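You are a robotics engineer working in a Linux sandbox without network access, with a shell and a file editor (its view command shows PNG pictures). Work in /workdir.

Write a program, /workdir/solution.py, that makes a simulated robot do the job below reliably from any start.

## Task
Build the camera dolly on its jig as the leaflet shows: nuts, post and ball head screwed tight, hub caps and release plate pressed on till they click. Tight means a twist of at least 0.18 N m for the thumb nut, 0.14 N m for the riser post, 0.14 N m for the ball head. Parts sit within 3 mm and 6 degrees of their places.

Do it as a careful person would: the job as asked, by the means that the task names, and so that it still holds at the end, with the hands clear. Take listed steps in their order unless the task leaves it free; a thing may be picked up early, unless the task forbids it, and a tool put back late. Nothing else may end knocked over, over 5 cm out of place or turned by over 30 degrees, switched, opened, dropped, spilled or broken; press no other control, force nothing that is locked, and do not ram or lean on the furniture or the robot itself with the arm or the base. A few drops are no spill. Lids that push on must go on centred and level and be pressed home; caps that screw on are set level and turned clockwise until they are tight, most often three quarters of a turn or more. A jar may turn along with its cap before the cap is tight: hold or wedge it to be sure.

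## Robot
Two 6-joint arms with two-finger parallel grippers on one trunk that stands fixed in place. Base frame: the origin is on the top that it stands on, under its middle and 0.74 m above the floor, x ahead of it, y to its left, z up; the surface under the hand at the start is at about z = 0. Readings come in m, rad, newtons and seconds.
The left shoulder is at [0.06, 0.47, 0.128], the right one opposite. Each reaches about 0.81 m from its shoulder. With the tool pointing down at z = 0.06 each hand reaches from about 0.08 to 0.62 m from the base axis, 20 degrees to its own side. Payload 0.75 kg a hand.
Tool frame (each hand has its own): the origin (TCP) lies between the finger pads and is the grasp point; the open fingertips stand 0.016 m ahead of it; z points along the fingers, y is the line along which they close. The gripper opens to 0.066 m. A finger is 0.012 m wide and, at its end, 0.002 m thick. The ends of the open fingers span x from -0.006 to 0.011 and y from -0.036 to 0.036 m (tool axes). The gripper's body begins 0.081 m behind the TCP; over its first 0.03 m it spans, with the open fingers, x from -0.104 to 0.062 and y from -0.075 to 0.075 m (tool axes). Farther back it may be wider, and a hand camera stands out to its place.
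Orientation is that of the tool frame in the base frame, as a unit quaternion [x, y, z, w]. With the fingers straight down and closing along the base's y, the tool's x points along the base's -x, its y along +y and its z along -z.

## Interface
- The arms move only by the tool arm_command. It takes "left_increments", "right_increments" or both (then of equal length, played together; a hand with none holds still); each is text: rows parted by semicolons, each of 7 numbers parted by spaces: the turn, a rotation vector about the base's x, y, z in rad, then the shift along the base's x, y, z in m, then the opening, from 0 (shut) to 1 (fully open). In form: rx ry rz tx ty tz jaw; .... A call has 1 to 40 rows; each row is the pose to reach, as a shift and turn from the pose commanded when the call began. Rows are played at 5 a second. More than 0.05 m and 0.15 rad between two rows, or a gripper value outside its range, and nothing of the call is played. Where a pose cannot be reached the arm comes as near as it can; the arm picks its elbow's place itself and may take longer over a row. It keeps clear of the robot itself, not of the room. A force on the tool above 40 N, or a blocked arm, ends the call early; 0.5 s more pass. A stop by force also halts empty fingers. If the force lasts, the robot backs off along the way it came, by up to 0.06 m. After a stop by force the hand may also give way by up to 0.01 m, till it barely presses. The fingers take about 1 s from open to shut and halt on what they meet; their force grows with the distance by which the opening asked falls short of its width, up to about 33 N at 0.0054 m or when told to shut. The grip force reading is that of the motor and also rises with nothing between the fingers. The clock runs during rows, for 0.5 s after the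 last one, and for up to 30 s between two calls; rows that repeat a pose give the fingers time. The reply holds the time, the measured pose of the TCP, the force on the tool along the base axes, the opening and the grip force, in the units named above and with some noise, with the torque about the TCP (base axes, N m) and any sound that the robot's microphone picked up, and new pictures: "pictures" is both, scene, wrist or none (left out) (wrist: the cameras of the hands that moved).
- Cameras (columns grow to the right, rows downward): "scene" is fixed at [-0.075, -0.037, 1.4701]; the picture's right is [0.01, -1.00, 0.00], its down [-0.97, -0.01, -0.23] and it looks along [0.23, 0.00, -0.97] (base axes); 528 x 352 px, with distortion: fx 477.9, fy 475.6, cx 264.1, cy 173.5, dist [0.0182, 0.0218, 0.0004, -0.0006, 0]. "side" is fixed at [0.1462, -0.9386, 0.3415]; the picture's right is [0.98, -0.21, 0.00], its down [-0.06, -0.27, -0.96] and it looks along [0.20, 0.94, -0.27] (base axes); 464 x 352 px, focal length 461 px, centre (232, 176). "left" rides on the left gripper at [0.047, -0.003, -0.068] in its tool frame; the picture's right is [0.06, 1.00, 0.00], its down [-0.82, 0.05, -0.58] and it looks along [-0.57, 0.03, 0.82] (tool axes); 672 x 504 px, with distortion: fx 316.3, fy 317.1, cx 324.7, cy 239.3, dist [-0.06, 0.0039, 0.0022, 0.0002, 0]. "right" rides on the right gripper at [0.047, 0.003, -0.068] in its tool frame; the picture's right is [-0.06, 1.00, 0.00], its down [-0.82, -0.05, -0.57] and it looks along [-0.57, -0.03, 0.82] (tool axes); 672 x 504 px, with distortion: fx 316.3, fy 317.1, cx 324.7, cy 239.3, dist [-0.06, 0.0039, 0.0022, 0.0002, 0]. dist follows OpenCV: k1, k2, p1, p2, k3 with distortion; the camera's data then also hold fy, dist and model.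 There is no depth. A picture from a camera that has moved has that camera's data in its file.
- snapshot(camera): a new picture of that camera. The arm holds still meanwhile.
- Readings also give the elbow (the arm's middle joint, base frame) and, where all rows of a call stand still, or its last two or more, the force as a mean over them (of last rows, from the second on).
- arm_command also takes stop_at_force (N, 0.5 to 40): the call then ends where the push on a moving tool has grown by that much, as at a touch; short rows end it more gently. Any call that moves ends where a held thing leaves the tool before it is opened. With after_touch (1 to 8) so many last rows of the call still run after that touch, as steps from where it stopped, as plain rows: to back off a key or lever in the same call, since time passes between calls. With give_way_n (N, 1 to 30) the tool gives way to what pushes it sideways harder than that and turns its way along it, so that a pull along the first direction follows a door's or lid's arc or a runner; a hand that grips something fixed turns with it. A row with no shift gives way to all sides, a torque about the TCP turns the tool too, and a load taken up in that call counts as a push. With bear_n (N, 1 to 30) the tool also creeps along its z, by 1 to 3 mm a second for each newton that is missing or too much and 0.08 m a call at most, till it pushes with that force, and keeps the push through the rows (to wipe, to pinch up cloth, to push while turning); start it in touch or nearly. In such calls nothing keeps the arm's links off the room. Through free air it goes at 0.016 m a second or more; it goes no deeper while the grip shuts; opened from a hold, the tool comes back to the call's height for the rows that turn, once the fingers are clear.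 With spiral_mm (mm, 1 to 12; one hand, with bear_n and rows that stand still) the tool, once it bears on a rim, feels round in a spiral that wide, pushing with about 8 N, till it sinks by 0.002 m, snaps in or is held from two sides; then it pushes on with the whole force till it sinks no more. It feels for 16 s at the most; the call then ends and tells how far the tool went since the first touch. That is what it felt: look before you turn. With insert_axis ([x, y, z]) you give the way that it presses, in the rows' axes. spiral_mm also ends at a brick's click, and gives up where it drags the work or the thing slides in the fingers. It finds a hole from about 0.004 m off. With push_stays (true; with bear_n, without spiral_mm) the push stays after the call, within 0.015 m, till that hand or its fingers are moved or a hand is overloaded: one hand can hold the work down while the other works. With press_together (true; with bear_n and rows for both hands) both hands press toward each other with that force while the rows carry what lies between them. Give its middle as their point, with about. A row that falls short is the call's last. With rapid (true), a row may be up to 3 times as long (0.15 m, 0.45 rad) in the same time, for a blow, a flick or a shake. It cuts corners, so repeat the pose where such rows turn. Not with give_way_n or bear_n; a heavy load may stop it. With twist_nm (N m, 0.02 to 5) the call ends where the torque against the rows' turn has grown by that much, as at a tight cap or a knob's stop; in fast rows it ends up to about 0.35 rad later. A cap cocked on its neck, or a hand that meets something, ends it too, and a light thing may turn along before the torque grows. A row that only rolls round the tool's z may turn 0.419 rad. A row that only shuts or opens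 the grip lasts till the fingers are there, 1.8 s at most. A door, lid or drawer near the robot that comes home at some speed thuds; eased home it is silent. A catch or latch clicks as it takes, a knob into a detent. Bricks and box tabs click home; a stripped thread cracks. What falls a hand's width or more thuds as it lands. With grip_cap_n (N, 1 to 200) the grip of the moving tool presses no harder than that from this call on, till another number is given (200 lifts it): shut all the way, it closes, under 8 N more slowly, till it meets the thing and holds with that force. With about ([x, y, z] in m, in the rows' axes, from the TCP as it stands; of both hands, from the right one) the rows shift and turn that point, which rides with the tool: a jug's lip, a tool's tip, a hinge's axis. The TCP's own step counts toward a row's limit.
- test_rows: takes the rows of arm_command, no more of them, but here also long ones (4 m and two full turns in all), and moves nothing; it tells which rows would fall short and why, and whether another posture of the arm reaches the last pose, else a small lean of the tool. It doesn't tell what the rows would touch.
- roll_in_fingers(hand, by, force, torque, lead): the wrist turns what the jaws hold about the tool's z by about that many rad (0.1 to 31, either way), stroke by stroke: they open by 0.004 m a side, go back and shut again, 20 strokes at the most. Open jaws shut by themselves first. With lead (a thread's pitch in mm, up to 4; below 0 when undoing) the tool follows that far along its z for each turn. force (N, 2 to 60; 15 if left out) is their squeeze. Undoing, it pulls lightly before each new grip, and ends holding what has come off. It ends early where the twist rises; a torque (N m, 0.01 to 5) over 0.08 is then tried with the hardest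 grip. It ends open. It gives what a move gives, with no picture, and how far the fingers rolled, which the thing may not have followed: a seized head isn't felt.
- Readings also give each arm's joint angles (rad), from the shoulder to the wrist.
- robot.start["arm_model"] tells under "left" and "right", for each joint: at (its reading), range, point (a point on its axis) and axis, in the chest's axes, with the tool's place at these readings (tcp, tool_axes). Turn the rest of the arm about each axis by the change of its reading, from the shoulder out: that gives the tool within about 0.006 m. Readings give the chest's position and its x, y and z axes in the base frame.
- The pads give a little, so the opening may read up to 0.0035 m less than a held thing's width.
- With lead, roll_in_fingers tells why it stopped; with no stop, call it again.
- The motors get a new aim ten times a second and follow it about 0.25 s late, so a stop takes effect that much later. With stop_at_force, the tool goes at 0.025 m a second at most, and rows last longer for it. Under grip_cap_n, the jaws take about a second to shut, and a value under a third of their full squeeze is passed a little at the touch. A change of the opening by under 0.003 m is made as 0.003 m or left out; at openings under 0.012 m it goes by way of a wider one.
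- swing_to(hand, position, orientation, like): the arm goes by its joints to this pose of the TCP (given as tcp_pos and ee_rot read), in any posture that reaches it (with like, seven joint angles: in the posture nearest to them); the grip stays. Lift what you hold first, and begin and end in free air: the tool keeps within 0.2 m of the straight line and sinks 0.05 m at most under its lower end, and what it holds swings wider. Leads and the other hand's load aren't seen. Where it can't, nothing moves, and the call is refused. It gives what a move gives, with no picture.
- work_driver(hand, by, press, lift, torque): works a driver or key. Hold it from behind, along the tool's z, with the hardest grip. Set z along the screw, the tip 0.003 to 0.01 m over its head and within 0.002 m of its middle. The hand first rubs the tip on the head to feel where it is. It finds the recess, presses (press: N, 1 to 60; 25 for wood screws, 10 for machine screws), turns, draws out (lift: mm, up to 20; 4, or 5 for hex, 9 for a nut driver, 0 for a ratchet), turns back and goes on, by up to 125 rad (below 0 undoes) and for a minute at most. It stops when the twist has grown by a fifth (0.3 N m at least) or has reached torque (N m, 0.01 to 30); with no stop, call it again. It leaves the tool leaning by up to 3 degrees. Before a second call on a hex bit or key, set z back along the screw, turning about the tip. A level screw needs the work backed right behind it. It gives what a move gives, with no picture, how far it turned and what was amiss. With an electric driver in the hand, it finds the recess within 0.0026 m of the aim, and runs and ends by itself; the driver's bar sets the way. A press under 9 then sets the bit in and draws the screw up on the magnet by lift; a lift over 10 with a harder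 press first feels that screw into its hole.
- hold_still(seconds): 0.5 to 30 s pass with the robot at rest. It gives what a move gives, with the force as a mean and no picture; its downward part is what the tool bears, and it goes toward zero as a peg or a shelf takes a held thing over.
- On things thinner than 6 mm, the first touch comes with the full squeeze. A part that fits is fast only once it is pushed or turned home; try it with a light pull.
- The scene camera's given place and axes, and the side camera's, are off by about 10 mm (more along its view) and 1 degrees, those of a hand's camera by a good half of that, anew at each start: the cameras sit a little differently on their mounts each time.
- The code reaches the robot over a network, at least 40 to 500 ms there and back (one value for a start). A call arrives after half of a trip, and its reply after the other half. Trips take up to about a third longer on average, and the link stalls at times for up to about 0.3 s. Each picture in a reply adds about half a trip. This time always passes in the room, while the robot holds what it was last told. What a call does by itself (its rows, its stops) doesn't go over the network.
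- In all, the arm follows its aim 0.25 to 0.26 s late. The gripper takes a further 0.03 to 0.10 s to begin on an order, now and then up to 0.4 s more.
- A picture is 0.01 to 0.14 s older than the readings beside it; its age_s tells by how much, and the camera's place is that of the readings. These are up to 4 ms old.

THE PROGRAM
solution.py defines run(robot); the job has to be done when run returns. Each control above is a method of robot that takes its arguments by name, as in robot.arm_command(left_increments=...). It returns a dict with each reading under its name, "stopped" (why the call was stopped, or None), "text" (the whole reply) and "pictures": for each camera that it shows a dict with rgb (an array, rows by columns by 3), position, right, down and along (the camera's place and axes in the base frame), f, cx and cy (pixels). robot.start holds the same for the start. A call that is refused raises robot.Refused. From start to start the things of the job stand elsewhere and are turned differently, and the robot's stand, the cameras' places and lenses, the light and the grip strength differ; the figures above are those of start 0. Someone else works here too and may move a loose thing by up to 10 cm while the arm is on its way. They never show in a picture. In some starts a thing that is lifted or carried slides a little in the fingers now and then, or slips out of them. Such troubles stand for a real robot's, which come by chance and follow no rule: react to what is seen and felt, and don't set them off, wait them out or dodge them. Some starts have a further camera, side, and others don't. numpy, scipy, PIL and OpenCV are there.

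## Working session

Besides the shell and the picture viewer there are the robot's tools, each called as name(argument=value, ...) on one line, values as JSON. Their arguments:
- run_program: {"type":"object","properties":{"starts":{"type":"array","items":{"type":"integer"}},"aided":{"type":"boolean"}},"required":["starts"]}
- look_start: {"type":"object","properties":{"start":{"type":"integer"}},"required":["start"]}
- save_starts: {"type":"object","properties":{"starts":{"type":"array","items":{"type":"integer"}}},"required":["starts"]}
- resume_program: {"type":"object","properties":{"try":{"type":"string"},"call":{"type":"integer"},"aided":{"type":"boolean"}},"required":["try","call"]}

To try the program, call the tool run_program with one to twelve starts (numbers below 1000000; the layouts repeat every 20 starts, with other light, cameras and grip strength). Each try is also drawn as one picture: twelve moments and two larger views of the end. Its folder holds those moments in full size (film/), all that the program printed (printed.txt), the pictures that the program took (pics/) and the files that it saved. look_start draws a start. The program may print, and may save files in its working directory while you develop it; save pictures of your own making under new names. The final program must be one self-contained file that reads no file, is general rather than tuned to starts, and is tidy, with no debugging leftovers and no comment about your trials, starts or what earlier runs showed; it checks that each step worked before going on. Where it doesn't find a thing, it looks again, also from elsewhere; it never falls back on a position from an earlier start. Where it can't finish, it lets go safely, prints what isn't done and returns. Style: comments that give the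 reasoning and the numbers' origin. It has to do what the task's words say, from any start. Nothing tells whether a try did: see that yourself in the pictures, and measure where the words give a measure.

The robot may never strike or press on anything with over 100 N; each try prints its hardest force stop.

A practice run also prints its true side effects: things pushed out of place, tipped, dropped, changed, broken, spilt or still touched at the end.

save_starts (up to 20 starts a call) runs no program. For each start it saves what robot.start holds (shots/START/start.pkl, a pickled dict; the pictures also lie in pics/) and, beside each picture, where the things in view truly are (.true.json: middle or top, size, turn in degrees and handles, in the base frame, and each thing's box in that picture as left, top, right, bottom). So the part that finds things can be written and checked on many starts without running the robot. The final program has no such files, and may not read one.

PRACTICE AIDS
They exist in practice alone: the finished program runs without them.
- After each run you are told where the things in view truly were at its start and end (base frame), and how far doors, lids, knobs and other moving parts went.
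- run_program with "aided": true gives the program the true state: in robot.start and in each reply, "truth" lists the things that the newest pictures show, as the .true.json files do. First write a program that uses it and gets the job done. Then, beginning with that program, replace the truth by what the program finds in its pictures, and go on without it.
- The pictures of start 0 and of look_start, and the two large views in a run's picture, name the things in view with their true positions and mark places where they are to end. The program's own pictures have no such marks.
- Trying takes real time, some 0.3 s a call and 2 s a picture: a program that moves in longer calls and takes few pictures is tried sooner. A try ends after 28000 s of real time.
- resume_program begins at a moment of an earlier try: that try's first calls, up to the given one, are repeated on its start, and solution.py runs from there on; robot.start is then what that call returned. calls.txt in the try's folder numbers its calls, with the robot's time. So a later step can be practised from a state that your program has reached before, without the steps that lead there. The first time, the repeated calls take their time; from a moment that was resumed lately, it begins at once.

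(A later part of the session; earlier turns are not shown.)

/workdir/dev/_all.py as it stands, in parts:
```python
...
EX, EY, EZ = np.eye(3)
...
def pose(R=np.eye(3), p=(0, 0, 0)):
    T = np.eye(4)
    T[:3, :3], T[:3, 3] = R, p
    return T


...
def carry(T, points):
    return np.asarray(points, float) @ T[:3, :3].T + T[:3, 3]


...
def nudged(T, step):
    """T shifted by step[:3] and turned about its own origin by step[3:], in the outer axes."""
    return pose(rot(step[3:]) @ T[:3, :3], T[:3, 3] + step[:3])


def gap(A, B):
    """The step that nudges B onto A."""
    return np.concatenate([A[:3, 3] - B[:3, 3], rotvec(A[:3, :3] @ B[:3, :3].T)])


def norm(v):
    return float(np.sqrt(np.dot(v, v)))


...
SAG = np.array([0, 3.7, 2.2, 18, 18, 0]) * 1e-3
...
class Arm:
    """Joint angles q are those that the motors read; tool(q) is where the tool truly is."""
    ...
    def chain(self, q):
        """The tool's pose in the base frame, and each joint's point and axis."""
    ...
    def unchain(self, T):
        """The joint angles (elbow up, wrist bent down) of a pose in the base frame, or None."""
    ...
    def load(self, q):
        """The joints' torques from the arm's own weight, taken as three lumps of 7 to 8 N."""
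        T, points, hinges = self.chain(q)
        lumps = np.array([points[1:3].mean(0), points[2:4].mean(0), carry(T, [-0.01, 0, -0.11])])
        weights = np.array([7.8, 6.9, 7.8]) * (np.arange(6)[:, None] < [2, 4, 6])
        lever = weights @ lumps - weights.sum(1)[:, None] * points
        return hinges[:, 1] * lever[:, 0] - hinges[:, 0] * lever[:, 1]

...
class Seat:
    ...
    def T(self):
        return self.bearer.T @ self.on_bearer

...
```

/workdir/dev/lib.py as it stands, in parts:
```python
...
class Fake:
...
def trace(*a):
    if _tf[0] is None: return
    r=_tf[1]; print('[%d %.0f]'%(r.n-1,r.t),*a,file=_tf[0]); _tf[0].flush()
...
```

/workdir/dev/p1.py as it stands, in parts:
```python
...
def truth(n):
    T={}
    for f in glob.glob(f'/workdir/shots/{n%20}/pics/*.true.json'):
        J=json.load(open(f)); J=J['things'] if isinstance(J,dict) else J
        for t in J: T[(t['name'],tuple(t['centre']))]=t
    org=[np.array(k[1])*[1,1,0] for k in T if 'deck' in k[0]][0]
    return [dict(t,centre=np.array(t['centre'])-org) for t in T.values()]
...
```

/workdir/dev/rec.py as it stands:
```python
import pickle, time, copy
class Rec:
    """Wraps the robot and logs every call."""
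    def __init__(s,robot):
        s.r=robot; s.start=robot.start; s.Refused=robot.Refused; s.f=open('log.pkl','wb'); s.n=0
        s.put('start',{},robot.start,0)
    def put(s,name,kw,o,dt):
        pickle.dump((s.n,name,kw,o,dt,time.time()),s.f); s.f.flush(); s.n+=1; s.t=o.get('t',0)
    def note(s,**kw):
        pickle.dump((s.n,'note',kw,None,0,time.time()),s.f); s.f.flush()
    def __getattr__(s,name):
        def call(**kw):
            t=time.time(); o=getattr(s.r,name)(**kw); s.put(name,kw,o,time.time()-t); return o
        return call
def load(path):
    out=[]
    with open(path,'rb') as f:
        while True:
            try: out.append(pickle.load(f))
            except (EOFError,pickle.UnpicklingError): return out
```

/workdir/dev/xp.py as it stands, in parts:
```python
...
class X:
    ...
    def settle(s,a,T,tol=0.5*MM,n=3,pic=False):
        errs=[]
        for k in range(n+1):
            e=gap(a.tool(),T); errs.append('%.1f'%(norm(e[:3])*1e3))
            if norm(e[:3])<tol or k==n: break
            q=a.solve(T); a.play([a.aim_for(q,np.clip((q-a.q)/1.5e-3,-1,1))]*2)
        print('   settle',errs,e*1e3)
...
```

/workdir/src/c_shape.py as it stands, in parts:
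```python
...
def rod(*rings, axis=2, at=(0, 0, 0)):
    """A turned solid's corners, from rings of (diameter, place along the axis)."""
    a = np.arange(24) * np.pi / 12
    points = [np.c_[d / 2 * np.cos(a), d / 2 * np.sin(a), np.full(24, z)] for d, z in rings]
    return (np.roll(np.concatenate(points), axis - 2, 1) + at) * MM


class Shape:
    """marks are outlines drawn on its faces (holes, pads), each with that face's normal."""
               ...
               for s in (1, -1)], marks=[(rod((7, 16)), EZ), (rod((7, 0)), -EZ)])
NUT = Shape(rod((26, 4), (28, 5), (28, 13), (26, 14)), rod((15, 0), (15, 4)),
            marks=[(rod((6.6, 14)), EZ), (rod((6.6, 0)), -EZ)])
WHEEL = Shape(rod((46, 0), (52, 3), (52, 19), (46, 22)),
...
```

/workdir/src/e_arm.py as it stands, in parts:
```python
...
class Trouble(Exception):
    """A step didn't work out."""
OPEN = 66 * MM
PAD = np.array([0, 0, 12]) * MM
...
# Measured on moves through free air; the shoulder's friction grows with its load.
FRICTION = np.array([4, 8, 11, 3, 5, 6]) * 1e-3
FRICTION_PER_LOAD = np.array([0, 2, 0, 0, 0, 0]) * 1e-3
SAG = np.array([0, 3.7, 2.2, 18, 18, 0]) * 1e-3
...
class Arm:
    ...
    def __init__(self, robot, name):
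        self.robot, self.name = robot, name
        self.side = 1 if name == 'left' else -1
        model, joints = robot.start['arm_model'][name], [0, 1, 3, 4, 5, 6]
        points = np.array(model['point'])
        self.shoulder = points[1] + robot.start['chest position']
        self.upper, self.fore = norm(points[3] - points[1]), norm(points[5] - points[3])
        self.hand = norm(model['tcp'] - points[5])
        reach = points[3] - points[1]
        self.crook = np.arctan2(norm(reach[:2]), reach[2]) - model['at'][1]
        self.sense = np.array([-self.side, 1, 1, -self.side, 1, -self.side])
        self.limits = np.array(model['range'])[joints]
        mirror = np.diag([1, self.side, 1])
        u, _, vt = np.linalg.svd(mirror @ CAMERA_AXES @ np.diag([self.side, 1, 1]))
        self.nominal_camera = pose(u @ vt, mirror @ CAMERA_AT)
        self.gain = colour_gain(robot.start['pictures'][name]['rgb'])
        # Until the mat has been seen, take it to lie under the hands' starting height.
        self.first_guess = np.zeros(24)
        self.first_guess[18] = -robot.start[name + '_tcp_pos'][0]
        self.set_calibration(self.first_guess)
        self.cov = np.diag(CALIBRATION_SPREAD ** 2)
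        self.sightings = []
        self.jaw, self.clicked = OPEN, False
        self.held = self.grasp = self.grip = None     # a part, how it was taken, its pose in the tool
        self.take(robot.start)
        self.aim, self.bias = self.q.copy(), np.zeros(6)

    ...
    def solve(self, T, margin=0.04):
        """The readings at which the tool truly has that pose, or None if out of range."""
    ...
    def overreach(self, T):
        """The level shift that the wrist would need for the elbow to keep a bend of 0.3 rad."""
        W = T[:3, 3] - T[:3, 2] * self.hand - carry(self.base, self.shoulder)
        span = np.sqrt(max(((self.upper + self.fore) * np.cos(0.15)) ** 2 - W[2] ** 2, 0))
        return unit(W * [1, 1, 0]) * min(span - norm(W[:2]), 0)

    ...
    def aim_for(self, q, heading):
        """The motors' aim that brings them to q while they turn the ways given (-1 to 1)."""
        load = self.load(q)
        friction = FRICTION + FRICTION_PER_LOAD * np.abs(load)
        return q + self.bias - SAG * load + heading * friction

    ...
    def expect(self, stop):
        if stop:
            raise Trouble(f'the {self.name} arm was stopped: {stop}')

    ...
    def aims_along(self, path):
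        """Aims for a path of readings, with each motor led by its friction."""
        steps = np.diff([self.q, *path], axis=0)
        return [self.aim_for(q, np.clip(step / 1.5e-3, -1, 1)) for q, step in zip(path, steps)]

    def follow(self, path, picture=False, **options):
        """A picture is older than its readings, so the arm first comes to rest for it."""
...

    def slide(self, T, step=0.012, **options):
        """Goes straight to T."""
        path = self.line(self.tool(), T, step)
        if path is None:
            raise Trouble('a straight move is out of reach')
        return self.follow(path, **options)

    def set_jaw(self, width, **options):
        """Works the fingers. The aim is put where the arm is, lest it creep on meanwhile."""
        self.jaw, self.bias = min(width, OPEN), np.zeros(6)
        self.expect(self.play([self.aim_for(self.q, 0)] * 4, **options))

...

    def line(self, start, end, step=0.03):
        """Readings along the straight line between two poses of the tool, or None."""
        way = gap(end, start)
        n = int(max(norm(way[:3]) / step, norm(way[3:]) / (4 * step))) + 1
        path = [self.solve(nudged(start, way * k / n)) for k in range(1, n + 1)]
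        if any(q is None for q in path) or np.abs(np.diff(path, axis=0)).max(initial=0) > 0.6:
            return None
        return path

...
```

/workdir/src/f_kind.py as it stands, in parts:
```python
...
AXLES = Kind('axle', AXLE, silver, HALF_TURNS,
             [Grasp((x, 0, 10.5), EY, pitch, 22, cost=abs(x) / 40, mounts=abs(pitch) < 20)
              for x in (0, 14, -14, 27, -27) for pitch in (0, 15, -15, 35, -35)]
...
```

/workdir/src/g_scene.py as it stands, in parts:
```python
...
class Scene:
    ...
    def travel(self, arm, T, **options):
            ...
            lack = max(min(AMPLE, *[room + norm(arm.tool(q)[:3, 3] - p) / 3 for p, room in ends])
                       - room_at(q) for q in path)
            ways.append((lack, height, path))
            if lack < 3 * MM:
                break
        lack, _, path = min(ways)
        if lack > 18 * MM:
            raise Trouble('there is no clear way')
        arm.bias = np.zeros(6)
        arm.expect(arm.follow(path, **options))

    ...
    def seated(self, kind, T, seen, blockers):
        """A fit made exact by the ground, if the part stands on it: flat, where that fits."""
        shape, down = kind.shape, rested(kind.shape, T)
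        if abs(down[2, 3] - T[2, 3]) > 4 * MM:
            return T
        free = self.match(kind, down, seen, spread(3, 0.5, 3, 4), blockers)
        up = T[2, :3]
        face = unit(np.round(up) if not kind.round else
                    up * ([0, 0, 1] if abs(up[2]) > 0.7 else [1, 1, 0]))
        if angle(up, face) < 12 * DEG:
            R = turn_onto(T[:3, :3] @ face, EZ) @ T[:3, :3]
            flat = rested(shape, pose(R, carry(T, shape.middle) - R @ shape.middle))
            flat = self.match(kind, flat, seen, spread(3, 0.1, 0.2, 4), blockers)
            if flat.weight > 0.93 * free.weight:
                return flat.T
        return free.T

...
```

```bash
cd /workdir; for r in 009 010 011; do echo == $r; cut -c1-170 runs/${r}_start0/printed.txt | grep -v "^ *view\|arrive\|^t:" | tail -42; done | head -130
```

```text
== 009
   fit nut [ -0.25  -0.22  -0.01 -10.64  -4.48  -0.20] score 0.71 n 195 True
   z 64.17
grip t=165 [-0.36  1.39  0.48  2.10 -1.50 -4.00] F [ 3.50 -8.20  0.50] M [0.20 0.03 0.00] w 27.7 g 10  
turned 5.87 t=169 [ -0.60   1.48  -0.15  -3.11  -1.06 408.04] F [ 3.20 -8.40 -0.10] M [0.07 0.18 0.01] w 27.7 g 10  
   truth nut [-68.00   0.00  69.00] yaw 171.0 tilt 0
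   fit nut [  0.18   0.11   0.02 -12.28  -2.38  -0.58] score 0.68 n 194 True
   z 63.25
grip t=176 [ 0.31 -0.36  0.01  2.90 -2.02  6.15] F [-2.30  5.50  1.50] M [0.01 0.05 0.01] w 27.2 g 10  
turned 5.89 t=180 [  0.55   0.26  -0.55   7.19  -1.94 401.07] F [-0.90  3.80 -0.30] M [ 0.14 -0.05  0.00] w 27.2 g 10  
   truth nut [-68.00   0.00  68.00] yaw -168.0 tilt 0
   fit nut [  0.22   0.30   0.10 -11.81  -2.50   0.87] score 0.68 n 198 True
   z 62.41
grip t=187 [-0.57  1.15  0.09 -3.46  0.71 -0.62] F [ 3.10 -5.90  0.90] M [0.22 0.02 0.03] w 26.9 g 10  
turned 5.88 t=191 [ -0.49   1.67  -0.12  -2.41   1.39 406.03] F [ 2.90 -6.90 -0.20] M [0.17 0.05 0.03] w 26.9 g 10  
   truth nut [-68.00   1.00  67.00] yaw -144.0 tilt 0
   fit nut [-0.16  0.89 -0.02 -3.92 -0.68 -0.19] score 0.67 n 194 True
   z 61.46
grip t=198 [ 0.08 -0.84 -0.43  2.30 -1.78  4.47] F [-2.20  6.60  0.80] M [0.06 0.12 0.00] w 27.2 g 10  
turned 5.89 t=202 [  0.22  -0.90  -1.02   3.98  -1.20 396.29] F [-0.60  0.60  1.20] M [0.08 0.15 0.02] w 26.9 g 10  
   truth nut [-69.00   0.00  66.00] yaw -117.0 tilt 0
   fit nut [ -0.38   0.19  -0.08 -10.03  -3.05  -0.33] score 0.70 n 195 True
   z 60.44
grip t=210 [ 0.45  0.45 -0.02 -0.34  1.44 -2.75] F [ 3.90 -8.10 -0.10] M [0.19 0.07 0.00] w 27.6 g 10  
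turned 5.88 t=213 [  0.15   1.25  -0.83  -1.46   3.19 402.91] F [ 3.80 -9.20 -0.30] M [0.08 0.11 0.03] w 27.5 g 10  
   truth nut [-68.00   1.00  65.00] yaw -94.0 tilt 0
   fit nut [-0.20  0.87  0.25  7.36 -0.77  1.06] score 0.62 n 194 True
   z 59.76
grip t=221 [ 0.21 -0.31 -0.07  2.42 -1.32  5.85] F [-1.40  5.50 -0.60] M [-0.04  0.10  0.06] w 27.5 g 9  
turned 2.77 t=224 [   -1.66     2.08    -0.54    -2.42    26.82 -2764.77] F [ 1.20 -0.40  0.30] M [0.16 0.16 0.07] w 26.9 g 10  
== checkpoint snug call 122
turn 0.045 lag 0.021 [-0.11, 0.0, 0.25] None []
turn 0.057 lag 0.024 [-0.12, 0.02, 0.32] None []
turn 0.055 lag 0.029 [-0.05, -0.07, 0.37] None []
turn 0.055 lag 0.034 [-0.02, -0.11, 0.41] None []
turn 0.065 lag 0.029 [-0.01, -0.14, 0.4] None []
turn 0.054 lag 0.035 [-0.06, -0.03, 0.45] None []
turn 0.070 lag 0.025 [-0.01, -0.17, 0.37] None []
turn 0.073 lag 0.012 [-0.09, -0.08, 0.08] None []
turn 0.058 lag 0.014 [-0.02, -0.07, 0.18] None []
turn 0.052 lag 0.022 [-0.02, -0.07, 0.3] None []
turn 0.068 lag 0.014 [-0.08, 0.01, 0.21] None []
turn 0.039 lag 0.035 [-0.06, -0.03, 0.42] None []
== 010
turn 0.193 lag 0.033 [-0.09, -0.11, 0.36] [-2.7, 6.9, 4.3] None []
turn 0.418 lag 0.028 [0.0, -0.13, 0.35] [-4.2, 10.3, 3.2] None []
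turn 0.649 lag 0.017 [0.09, 0.09, 0.2] [-3.3, 12.7, 1.7] None []
   truth nut [-68.00  -2.00  65.00] yaw 103.0 tilt 1
   truth deck [ 0.00  0.00 51.00] yaw -89.0 tilt 1
turn 0.869 lag 0.017 [0.43, 0.29, 0.24] [-0.8, 11.2, 8.5] None []
turn 1.103 lag 0.003 [0.37, 0.18, 0.03] [1.7, 11.6, 3.3] None []
turn 1.326 lag -0.002 [-0.17, -0.09, -0.01] [-1.8, 2.6, -1.8] None []
   truth nut [-68.00  -1.00  65.00] yaw 102.0 tilt 0
   truth deck [ 0.00  0.00 51.00] yaw -89.0 tilt 0
turn 1.539 lag 0.005 [-0.09, -0.04, -0.05] [0.5, 0.1, -0.9] None []
turn 1.759 lag 0.005 [-0.13, -0.09, 0.03] [-1.2, 2.6, -1.3] None []
turn 1.980 lag 0.004 [-0.09, -0.07, 0.0] [0.1, 0.1, -1.3] None []
   truth nut [-68.00  -1.00  65.00] yaw 102.0 tilt 0
   truth deck [ 0.00  0.00 51.00] yaw -89.0 tilt 0
turn 2.195 lag 0.009 [-0.13, -0.1, 0.03] [0.0, 0.9, -0.2] None []
turn 2.420 lag 0.004 [-0.11, -0.08, -0.03] [-1.0, 1.7, -1.8] None []
turn 2.635 lag 0.009 [0.02, 0.06, 0.0] [0.4, -1.1, -1.0] None []
   truth nut [-68.00  -1.00  65.00] yaw 102.0 tilt 0
   truth deck [ 0.00  0.00 51.00] yaw -89.0 tilt 0
turn 2.857 lag 0.007 [0.18, 0.06, -0.03] [2.9, -5.6, 1.3] None []
turn 3.078 lag 0.006 [-0.12, -0.09, 0.01] [0.7, 0.6, -1.1] None []
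dict_keys(['stopped', 'text', 't', 'left_tcp_pos', 'left_ee_rot', 'left_contact_force', 'left_moment', 'left_gripper_width', 'left_finger_force', 'left_joint angles', 'le
== 011
   settle ['2.8', '0.6', '0.8', '0.8'] [ 0.36 -0.60 -0.37 -4.95 -3.70  1.80]
gripped t=239 [-0.32 -0.90 -0.35 -5.56  0.77  3.31] F [ 3.30  3.40 -0.20] M [-0.02  0.07  0.00] w 50.8 g 33  right joints allow a turn about the tool's z of: [4.189, -1.7
   fit wheel held [-0.42 -0.37  0.57  2.76 32.94 -0.23] score 0.71 n 315 True
   held [-7.90  0.05 12.00]
lifted t=240  F [-0.20 -0.80 -5.00] M [ 0.10 -0.11 -0.06] w 50.8 g 34  
   fit axle [-0.24 -0.49 -0.15  1.63  0.45 21.30] score 0.64 n 50 True
   fit wheel near [ 0.02 -0.01 -0.06 -1.11 17.80 -0.31] score 0.71 n 315 True
   truth axle [-68.00  -2.00  50.00] yaw -88.0 tilt 0
   fit axle [ 0.28  1.19  0.47  2.48 -0.06  8.15] score 0.25 n 138 True
[-67.17 -66.13  49.80]
== checkpoint wheel call 135
wheel -3 [ 1.21 -1.60  0.96  0.95 -2.54 -4.07] [-3.40 -5.70  0.30] 0.0508 None []
wheel 6 [ 1.05  7.11  0.91 -6.03 -4.24 -1.07] [-2.70 -6.60 -1.20] 0.0508 None []
wheel 14 [ 0.90 14.25  0.53 -3.20 -2.76 -0.62] [-3.00 -5.70  0.10] 0.0508 None []
wheel 24 [ 0.37 25.53  0.44 -1.32 -3.10  1.41] [-3.00 -7.00 -0.70] 0.0508 None []
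wheel 33 [  0.17  31.12   0.66 -10.03  -2.88   7.70] [ -5.40 -14.60   1.70] 0.0508 None []
wheel 37 [  0.10  31.42   0.40 -16.54   0.27   8.07] [-10.70 -30.60   7.90] 0.0508 None []
   truth wheel [-67.00 -46.00  50.00] yaw -179.0 tilt 90
   truth deck [ 1.00  1.00 51.00] yaw -90.0 tilt 0
   fit wheel on [-0.13 -0.99  0.40  1.41 26.54  7.49] score 0.71 n 254 True
[0.00 0.97 0.26]
   fit cap [ -0.05   0.02   0.25 -12.63   2.35   0.13] score 0.79 n 51 True
   settle ['1.2', '1.3', '0.9', '0.7'] [0.69 0.15 0.12 3.77 1.58 1.96]
gripped t=265 [0.21 0.83 0.35 6.48 3.81 1.92] F [0.50 1.80 0.40] M [ 0.03 -0.03  0.01] w 15.1 g 33  right joints allow a turn about the tool's z of: [0.524, -5.411]
   fit cap held [  0.16   0.27  -0.56 -31.46 -27.26  -5.03] score 0.76 n 78 True
   held [10.86  0.03 15.39]
lifted t=266  F [-1.00 -1.10 -4.90] M [ 0.15 -0.06 -0.03] w 15.1 g 33  
   fit cap near [  0.05   0.16   0.58 -10.03 -31.59  -4.52] score 0.73 n 78 True
   fit axle [ 0.03 -0.44 -0.03  2.04  0.01 -0.34] score 0.28 n 50 True
[-67.17 -66.59  49.63]
== checkpoint cap call 151
cap -3 [ 1.14 -2.74  0.75  5.80 -2.07  6.70] [-3.10 -5.60 -0.40] 0.0151 None []
cap 4 [ 0.34  3.66  0.52  1.70  6.07 -0.12] [-2.40 -6.10 -0.60] 0.0151 None []
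cap 8 [0.37 6.88 0.52 0.02 6.53 0.85] [ -6.40 -11.80   1.60] 0.0151 None []
cap 12 [  0.30   7.26   0.30 -12.54   9.08   3.50] [ -7.60 -21.60   9.40] 0.0151 None []
cap 16 [  0.02   8.41   0.12 -17.61   7.42   5.73] [-10.00 -28.70   9.10] 0.0151 None ['heard: snap']
cap 20 [  0.42   9.89   0.15 -24.43   8.84   7.50] [-11.90 -33.00  11.80] 0.0151 None []
cap 25 [  1.41  13.55   0.10 -27.77   9.77   7.21] [-11.50 -34.80  14.00] 0.0151 None []
cap 30 [  3.39  20.21   0.13 -18.80   6.49   0.47] [-10.50 -32.60   9.30] 0.0151 None []
   fit cap on [ -0.00   0.13   0.90 -11.33 -41.59   3.44] score 0.84 n 81 True
   truth cap [-64.00 -54.00  50.00] yaw 135.0 tilt 92
   truth deck [ 4.00 12.00 51.00] yaw -90.0 tilt 0
```

```bash
cd /workdir/dev; cat k3.py; cat > k5.py <<'E'
from lib import *
import sys
np.set_printoptions(precision=1)
for run in ['015_start0','015_start6','015_start18','014_start0']:
  log=load(glob.glob('/workdir/runs/'+run+'*/log.pkl')[0]); A={h:Arm(Fake(log[0][3]),h) for h in ('left','right')}; last={}; D={h:[] for h in A}
  for n,name,kw,o,dt,tm in log:
    if o is not None: O=o; K=kw; continue
    if 'aim' not in kw: continue
    h=kw['arm']; arm=A[h]; q,aim=kw['q'],kw['aim']; L=arm.load(q)
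    if h in last and not O['stopped'] and q[2]>arm.crook+0.45:
        rows=[np.array(r.split(),float) for r in K[h+'_increments'].split(';')]
        T0=arm.chain(last[h])[0]; aims=[arm.unchain(nudged(T0,np.r_[r[3:6],r[:3]])) for r in rows]
        if any(a is None for a in aims): last[h]=aim; continue
        aims=np.array([last[h]]+aims)
        # heading: last sizeable change of the aim
        hd=np.zeros(6)
        for j in range(6):
            d=aims[-1,j]-aims[:,j]; k=np.flatnonzero(np.abs(d)>0.05)
            if len(k) and np.all(np.diff(aims[k[-1]:,j])*np.sign(d[k[-1]])>-1e-4): hd[j]=np.sign(d[k[-1]])
        D[h].append((aim+SAG*L-q,hd,L,np.ones(6)*bool(O.get('pictures'))))
    last[h]=aim
  for h in D:
    if not D[h]: continue
    X=np.array(D[h]); s=run+' '+h[0]
    for j in range(6):
        p=X[X[:,1,j]>0][:,0,j]*1e3; m=X[X[:,1,j]<0][:,0,j]*1e3
        if len(p)>1 and len(m)>1: s+=' | %4.1f±%.1f c%4.1f'%((np.median(p)-np.median(m))/2,np.r_[p-np.median(p),m-np.median(m)].std(),(np.median(p)+np.median(m))/2)
        else: s+=' | -'
    print(s,len(X),'L1 %.1f'%X[:,2,1].mean())
E
python k5.py
```

```text
from lib import *
import sys
np.set_printoptions(precision=1)
def samples(run):
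    log=load(glob.glob('/workdir/runs/'+run+'*/log.pkl')[0]); A={h:Arm(Fake(log[0][3]),h) for h in ('left','right')}; last={}; out=[]
    for n,name,kw,o,dt,tm in log:
        if o is not None: O=o; K=kw; continue
        if 'aim' not in kw: continue
        h=kw['arm']; arm=A[h]; q,aim=kw['q'],kw['aim']
        R=np.array([[float(x) for x in r.split()] for r in K[h+'_increments'].split(';')])[:,:6]; R=np.c_[R[:,3:],R[:,:3]]
        E=arm.chain(aim)[0]; S=pose(rot(-R[-1,3:])@E[:3,:3],E[:3,3]-R[-1,:3])
        aims=[arm.unchain(nudged(S,r)) for r in [np.zeros(6),*R]]
        if h in last and all(a is not None for a in aims) and not O['stopped']:
            aims=np.unwrap(np.array(aims),axis=0); d=np.diff(aims,axis=0); d=d[np.abs(d).max(1)>1e-4]
            if len(d)>=2: out.append(dict(n=n-1,h=h,e=aim-q,L=arm.load(q),d=d,dq=q-last[h],F=np.array(O[h+'_contact_force']),w=O[h+'_gripper_width'],g=O[h+'_finger_force'],pic=bool(O.get('pictures')),q=q))
        last[h]=q
    return out
if __name__=='__main__':
  for j in range(5):
    print('joint',j)
    for run in sys.argv[1:]:
      S=samples(run)
      for h in ('left','right'):
        s=[x for x in S if x['h']==h and (x['pic'] or x['g']<5) and abs(x['d'][-1,j])>0.002 and x['d'][-1,j]*x['d'][-2,j]>0 and abs(x['dq'][j])>0.015 and x['dq'][j]*x['d'][-1,j]>0]
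        if len(s)<8: continue
        sg=np.array([np.sign(x['d'][-1,j]) for x in s]); L=np.array([x['L'][j] for x in s]); e=np.array([x['e'][j] for x in s])+SAG[j]*L; v=np.array([min(abs(x['d'][-1,j]),0.07) for x in s])/0.07
        X=np.c_[sg,np.ones(len(s)),sg*v]
        if j==1: X=np.c_[X,sg*(L-6),L-6]
        c=np.linalg.lstsq(X,e,rcond=None)[0]; print('  ',run,h[0],len(s),'F,off,speed,(F/L,sag)',c*1e3,'res %.1f'%((e-X@c).std()*1e3))
015_start0 l |  3.0±1.2 c-1.1 | 19.9±4.2 c-0.1 |  7.8±6.1 c 1.6 |  2.0±3.0 c 0.0 |  3.3±5.1 c-2.0 |  9.6±5.6 c 1.0 181 L1 7.3
015_start0 r |  2.9±0.9 c-0.9 | 17.3±4.4 c 2.3 |  7.4±3.1 c 0.4 |  2.7±2.0 c 2.1 |  3.5±4.5 c 1.9 |  4.2±3.0 c 0.8 25 L1 6.5
015_start6 l |  2.4±2.3 c 0.7 | 19.6±5.4 c 1.0 | 11.4±7.1 c 0.8 |  1.6±2.3 c-0.3 |  6.4±4.5 c-0.1 |  8.6±6.9 c 1.6 171 L1 7.6
015_start6 r |  3.2±1.8 c-0.5 | 19.2±4.1 c 1.8 |  9.4±4.4 c-0.6 |  2.2±1.5 c 1.7 |  4.7±4.7 c 0.6 |  5.3±3.7 c 0.7 19 L1 6.0
015_start18 l | - | 22.3±5.5 c 4.7 |  4.5±4.6 c 1.4 | - |  3.2±3.7 c 2.2 |  6.3±3.9 c-1.1 20 L1 7.1
015_start18 r |  2.4±3.5 c 0.4 | 18.7±4.1 c 0.4 |  9.1±4.7 c 1.4 |  1.1±2.5 c 0.1 |  5.7±4.8 c 1.3 |  5.2±4.1 c 0.6 49 L1 7.0
```

```bash
cd /workdir; cp -r src src_015; python - <<'E'
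import re
def sub(f,a,b,n=1):
    s=open('src/'+f).read(); assert s.count(a)>=1,(f,a); open('src/'+f,'w').write(s.replace(a,b) if n==0 else s.replace(a,b,n))
sub('c_shape.py',"""NUT = Shape(rod((26, 4), (28, 5), (28, 13), (26, 14)), rod((15, 0), (15, 4)),
            marks=[(rod((6.6, 14)), EZ), (rod((6.6, 0)), -EZ)])""","""NUT = Shape(rod((26.8, 4), (28.8, 5), (28.8, 13), (26.8, 14)), rod((15, 0), (15, 4)),
            marks=[(rod((7, 14)), EZ), (rod((7, 0)), -EZ)])""")
sub('e_arm.py',"""FRICTION = np.array([4, 8, 11, 3, 5, 6]) * 1e-3
FRICTION_PER_LOAD = np.array([0, 2, 0, 0, 0, 0]) * 1e-3""","""FRICTION = np.array([2.8, 7, 8.5, 2, 4.5, 6]) * 1e-3
FRICTION_PER_LOAD = np.array([0, 1.7, 0, 0, 0, 0]) * 1e-3""")
sub('e_arm.py',"self.aim, self.bias = self.q.copy(), np.zeros(6)","self.aim = self.q.copy()")
sub('e_arm.py','''        """The level shift that the wrist would need for the elbow to keep a bend of 0.3 rad."""''','''        """The level shift that the wrist would need for the elbow to keep a bend of 0.5 rad.
        Straighter than that, half a millimetre in the aim moves the hand by several in height."""''')
sub('e_arm.py',"np.cos(0.15)","np.cos(0.25)")
sub('e_arm.py',"return q + self.bias - SAG","return q - SAG")
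sub('e_arm.py','''        steps = np.diff([self.q, *path], axis=0)
        return [self.aim_for(q, np.clip(step / 1.5e-3, -1, 1)) for q, step in zip(path, steps)]
''','''        aims, heading = [], np.zeros(6)
        for q, step in zip(path, np.diff([self.q, *path], axis=0)):
            heading = np.clip(heading + step / 0.8e-3, -1, 1)
            aims.append(self.aim_for(q, heading))
        return aims
''')
sub('e_arm.py','''    def slide(self, T, step=0.012, **options):
        """Goes straight to T."""
        path = self.line(self.tool(), T, step)
        if path is None:
            raise Trouble('a straight move is out of reach')
        return self.follow(path, **options)
''','''    def slide(self, *legs, **options):
        """Goes straight from pose to pose. A leg is a pose and the most that a row may shift."""
        path, start = [], self.tool()
        for end, step in legs:
            way = gap(end, start)
            n = int(max(norm(way[:3]) / step, norm(way[3:]) / (6 * step))) + 1
            path += [self.solve(nudged(start, way * k / n)) for k in range(1, n + 1)]
            start = end
        if any(q is None for q in path) or np.abs(np.diff([self.q, *path], axis=0)).max() > 0.6:
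            raise Trouble('a straight move is out of reach')
        self.expect(self.follow(path, **options))
''')
sub('e_arm.py',"self.jaw, self.bias = min(width, OPEN), np.zeros(6)","self.jaw = min(width, OPEN)")
s=open('src/e_arm.py').read()
i=s.index("    def line(self, start, end")
s=s[:i]+'''    def settle(self, T, tolerance):
        """Each move ends a little off, at random. This corrects the pads' place if it is off by
        more than the tolerance, sparing the elbow, which sticks most. Returns if it is good."""
        share = np.array([1, 1, 0.3, 1, 1, 0])
        for tries in range(5):
            miss = carry(T, PAD) - carry(self.tool(), PAD)
            trace('   settle', -miss * 1e3)
            if norm(miss) < tolerance or tries == 4:
                return norm(miss) < tolerance
            tool, points, hinges = self.chain(self.q)
            J = np.cross(hinges, carry(tool, PAD) - points).T * share
            step = share * (J.T @ np.linalg.solve(J @ J.T + 1e-3 * np.eye(3), miss))
            self.expect(self.follow([self.q + step] * 2))
'''
open('src/e_arm.py','w').write(s)
sub('g_scene.py',"        arm.bias = np.zeros(6)\n","")
sub('f_kind.py',"cost=abs(x) / 40, mounts=abs(pitch) < 20)","cost=abs(x) / 40, mounts=not x and abs(pitch) < 20)")
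sub('g_scene.py',"if flat.weight > 0.93 * free.weight:","if flat.weight > 0.85 * free.weight:")
E
cd dev; cat > n6.py <<'E'
from lib import *
from p1 import truth
for n in range(20):
    print(n,*['%s(%d,%d,%d t%d)'%(t['name'][-4:],*(t['centre']*1e3),t['tilt']) for t in truth(n) if any(k in t['name'] for k in ('plate','nut')) and t['tilt']>3])
E
python n6.py; ls ../runs | grep 012; cat q1.py | head -50
```

```text
0  nut(-24,-408,12 t48)
1
2  nut(28,415,14 t90)  nut(23,-413,14 t90)
3  nut(114,-408,12 t49)
4
5  nut(156,-396,9 t23)
6
7 late(-165,-239,13 t15)
8
9
10  nut(27,-433,7 t180) late(-149,-296,17 t26)
11  nut(-153,209,12 t50) late(-149,-360,17 t27)
12 late(-161,-248,14 t17)
13
14  nut(94,-411,9 t23)
15
16
17  nut(153,294,12 t49) late(-148,-188,17 t28)
18
19  nut(113,-414,9 t21) late(-148,-313,18 t26)
012_start0
012_start1
012_start10
012_start14
012_start15
012_start17
012_start2
012_start3
# planner on true layouts
from p1 import *
import lib
K={k.name:k for k in COUNTS}
def scene(n):
    st=pickle.load(open(f'/workdir/shots/{n}/start.pkl','rb')); s=Planner(Fake(st))
    for f in glob.glob(f'/workdir/shots/{n%20}/pics/*.true.json'):
        for t in json.load(open(f))['things']:
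            if 'deck' in t['name']: org=np.array(t['centre'])*[1,1,0]
    for a in s.arms:
        x=np.zeros(24); x[18:21]=-org; a.set_calibration(x)
    s.leaflet=pose(p=[0.205,0,0])
    for t in truth(n):
        k=[k for k in COUNTS if k.name in t['name']]
        if not k: continue
        k=k[0]; yaw,tilt=t['yaw']*DEG,t['tilt']*DEG; c=t['centre']
        if k in (WHEELS,CAPS): R=axes(EY*np.sign(c[1]),EX)
        else:
            best=[]
            for az in np.arange(0,360,10)*DEG:
                R=rot(np.array([np.cos(az),np.sin(az),0])*tilt)@rot(EZ*(yaw if k is not HEADS else az)); T=pose(R,c-R@k.shape.middle)
                best.append((round(abs(rested(k.shape,T)[2,3]-T[2,3])*500)+0.01*abs(np.angle(np.exp(1j*(az-yaw)))),az,R))
            R=min(best)[2]
            if k is AXLES and t['tilt']==90: R=rot(EZ*yaw)@rot(EX*90*DEG)
        s.parts.append(Part(k,rested(k.shape,pose(R,c-R@k.shape.middle))))
    return s
def seats(s):
    d=s.deck; ax=[]
    for x in (1,-1): yield Seat(AXLES,d,pose(rot(EZ*90*DEG),[x*STUD_X,0,CHANNEL_Z]),0.0275),s.arms
    for x in (1,-1): yield Seat(NUTS,d,pose(p=[x*STUD_X,0,0.0575]),0.0115),s.arms
    for k,y in ((WHEELS,35),(CAPS,57.5)):
      for x in (1,-1):
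        for a in s.arms: yield Seat(k,d,pose(axes(EY*a.side,EX),[x*STUD_X,y*MM*a.side,0.0495]),0.01),[a]
    yield Seat(POSTS,d,pose(p=[0,0,DECK_Z]),0.0085),s.arms
    yield Seat(HEADS,d,pose(p=[0,0,DECK_Z+0.036]),0.008),s.arms
    yield Seat(PLATES,d,pose(rot(EZ*np.random.rand()*6),p=[0,0,DECK_Z+0.036+0.0525]),0.004),s.arms
if __name__=='__main__':
  lib.trace=lambda *a: out.append('%s%s/%s%s'%(a[1][-4:],a[2],a[3],a[4][0]))
  for n in map(int,sys.argv[1:]):
    s=scene(n); out=[]; t0=time.process_time()
    for seat,arms in seats(s):
        try:
            parts=s.loose(seat.kind)
            for _ in range(4):
                part,way,place=s.plan(seat,parts,arms); parts=[part]
                if place is None: break
                part.T=place
        except Trouble as e: out.append('FAIL '+seat.kind.name); part=parts[0]
        part.T=seat.T; part.mounted=True
    print(n,'cpu %.0f'%(time.process_time()-t0),*out)
```

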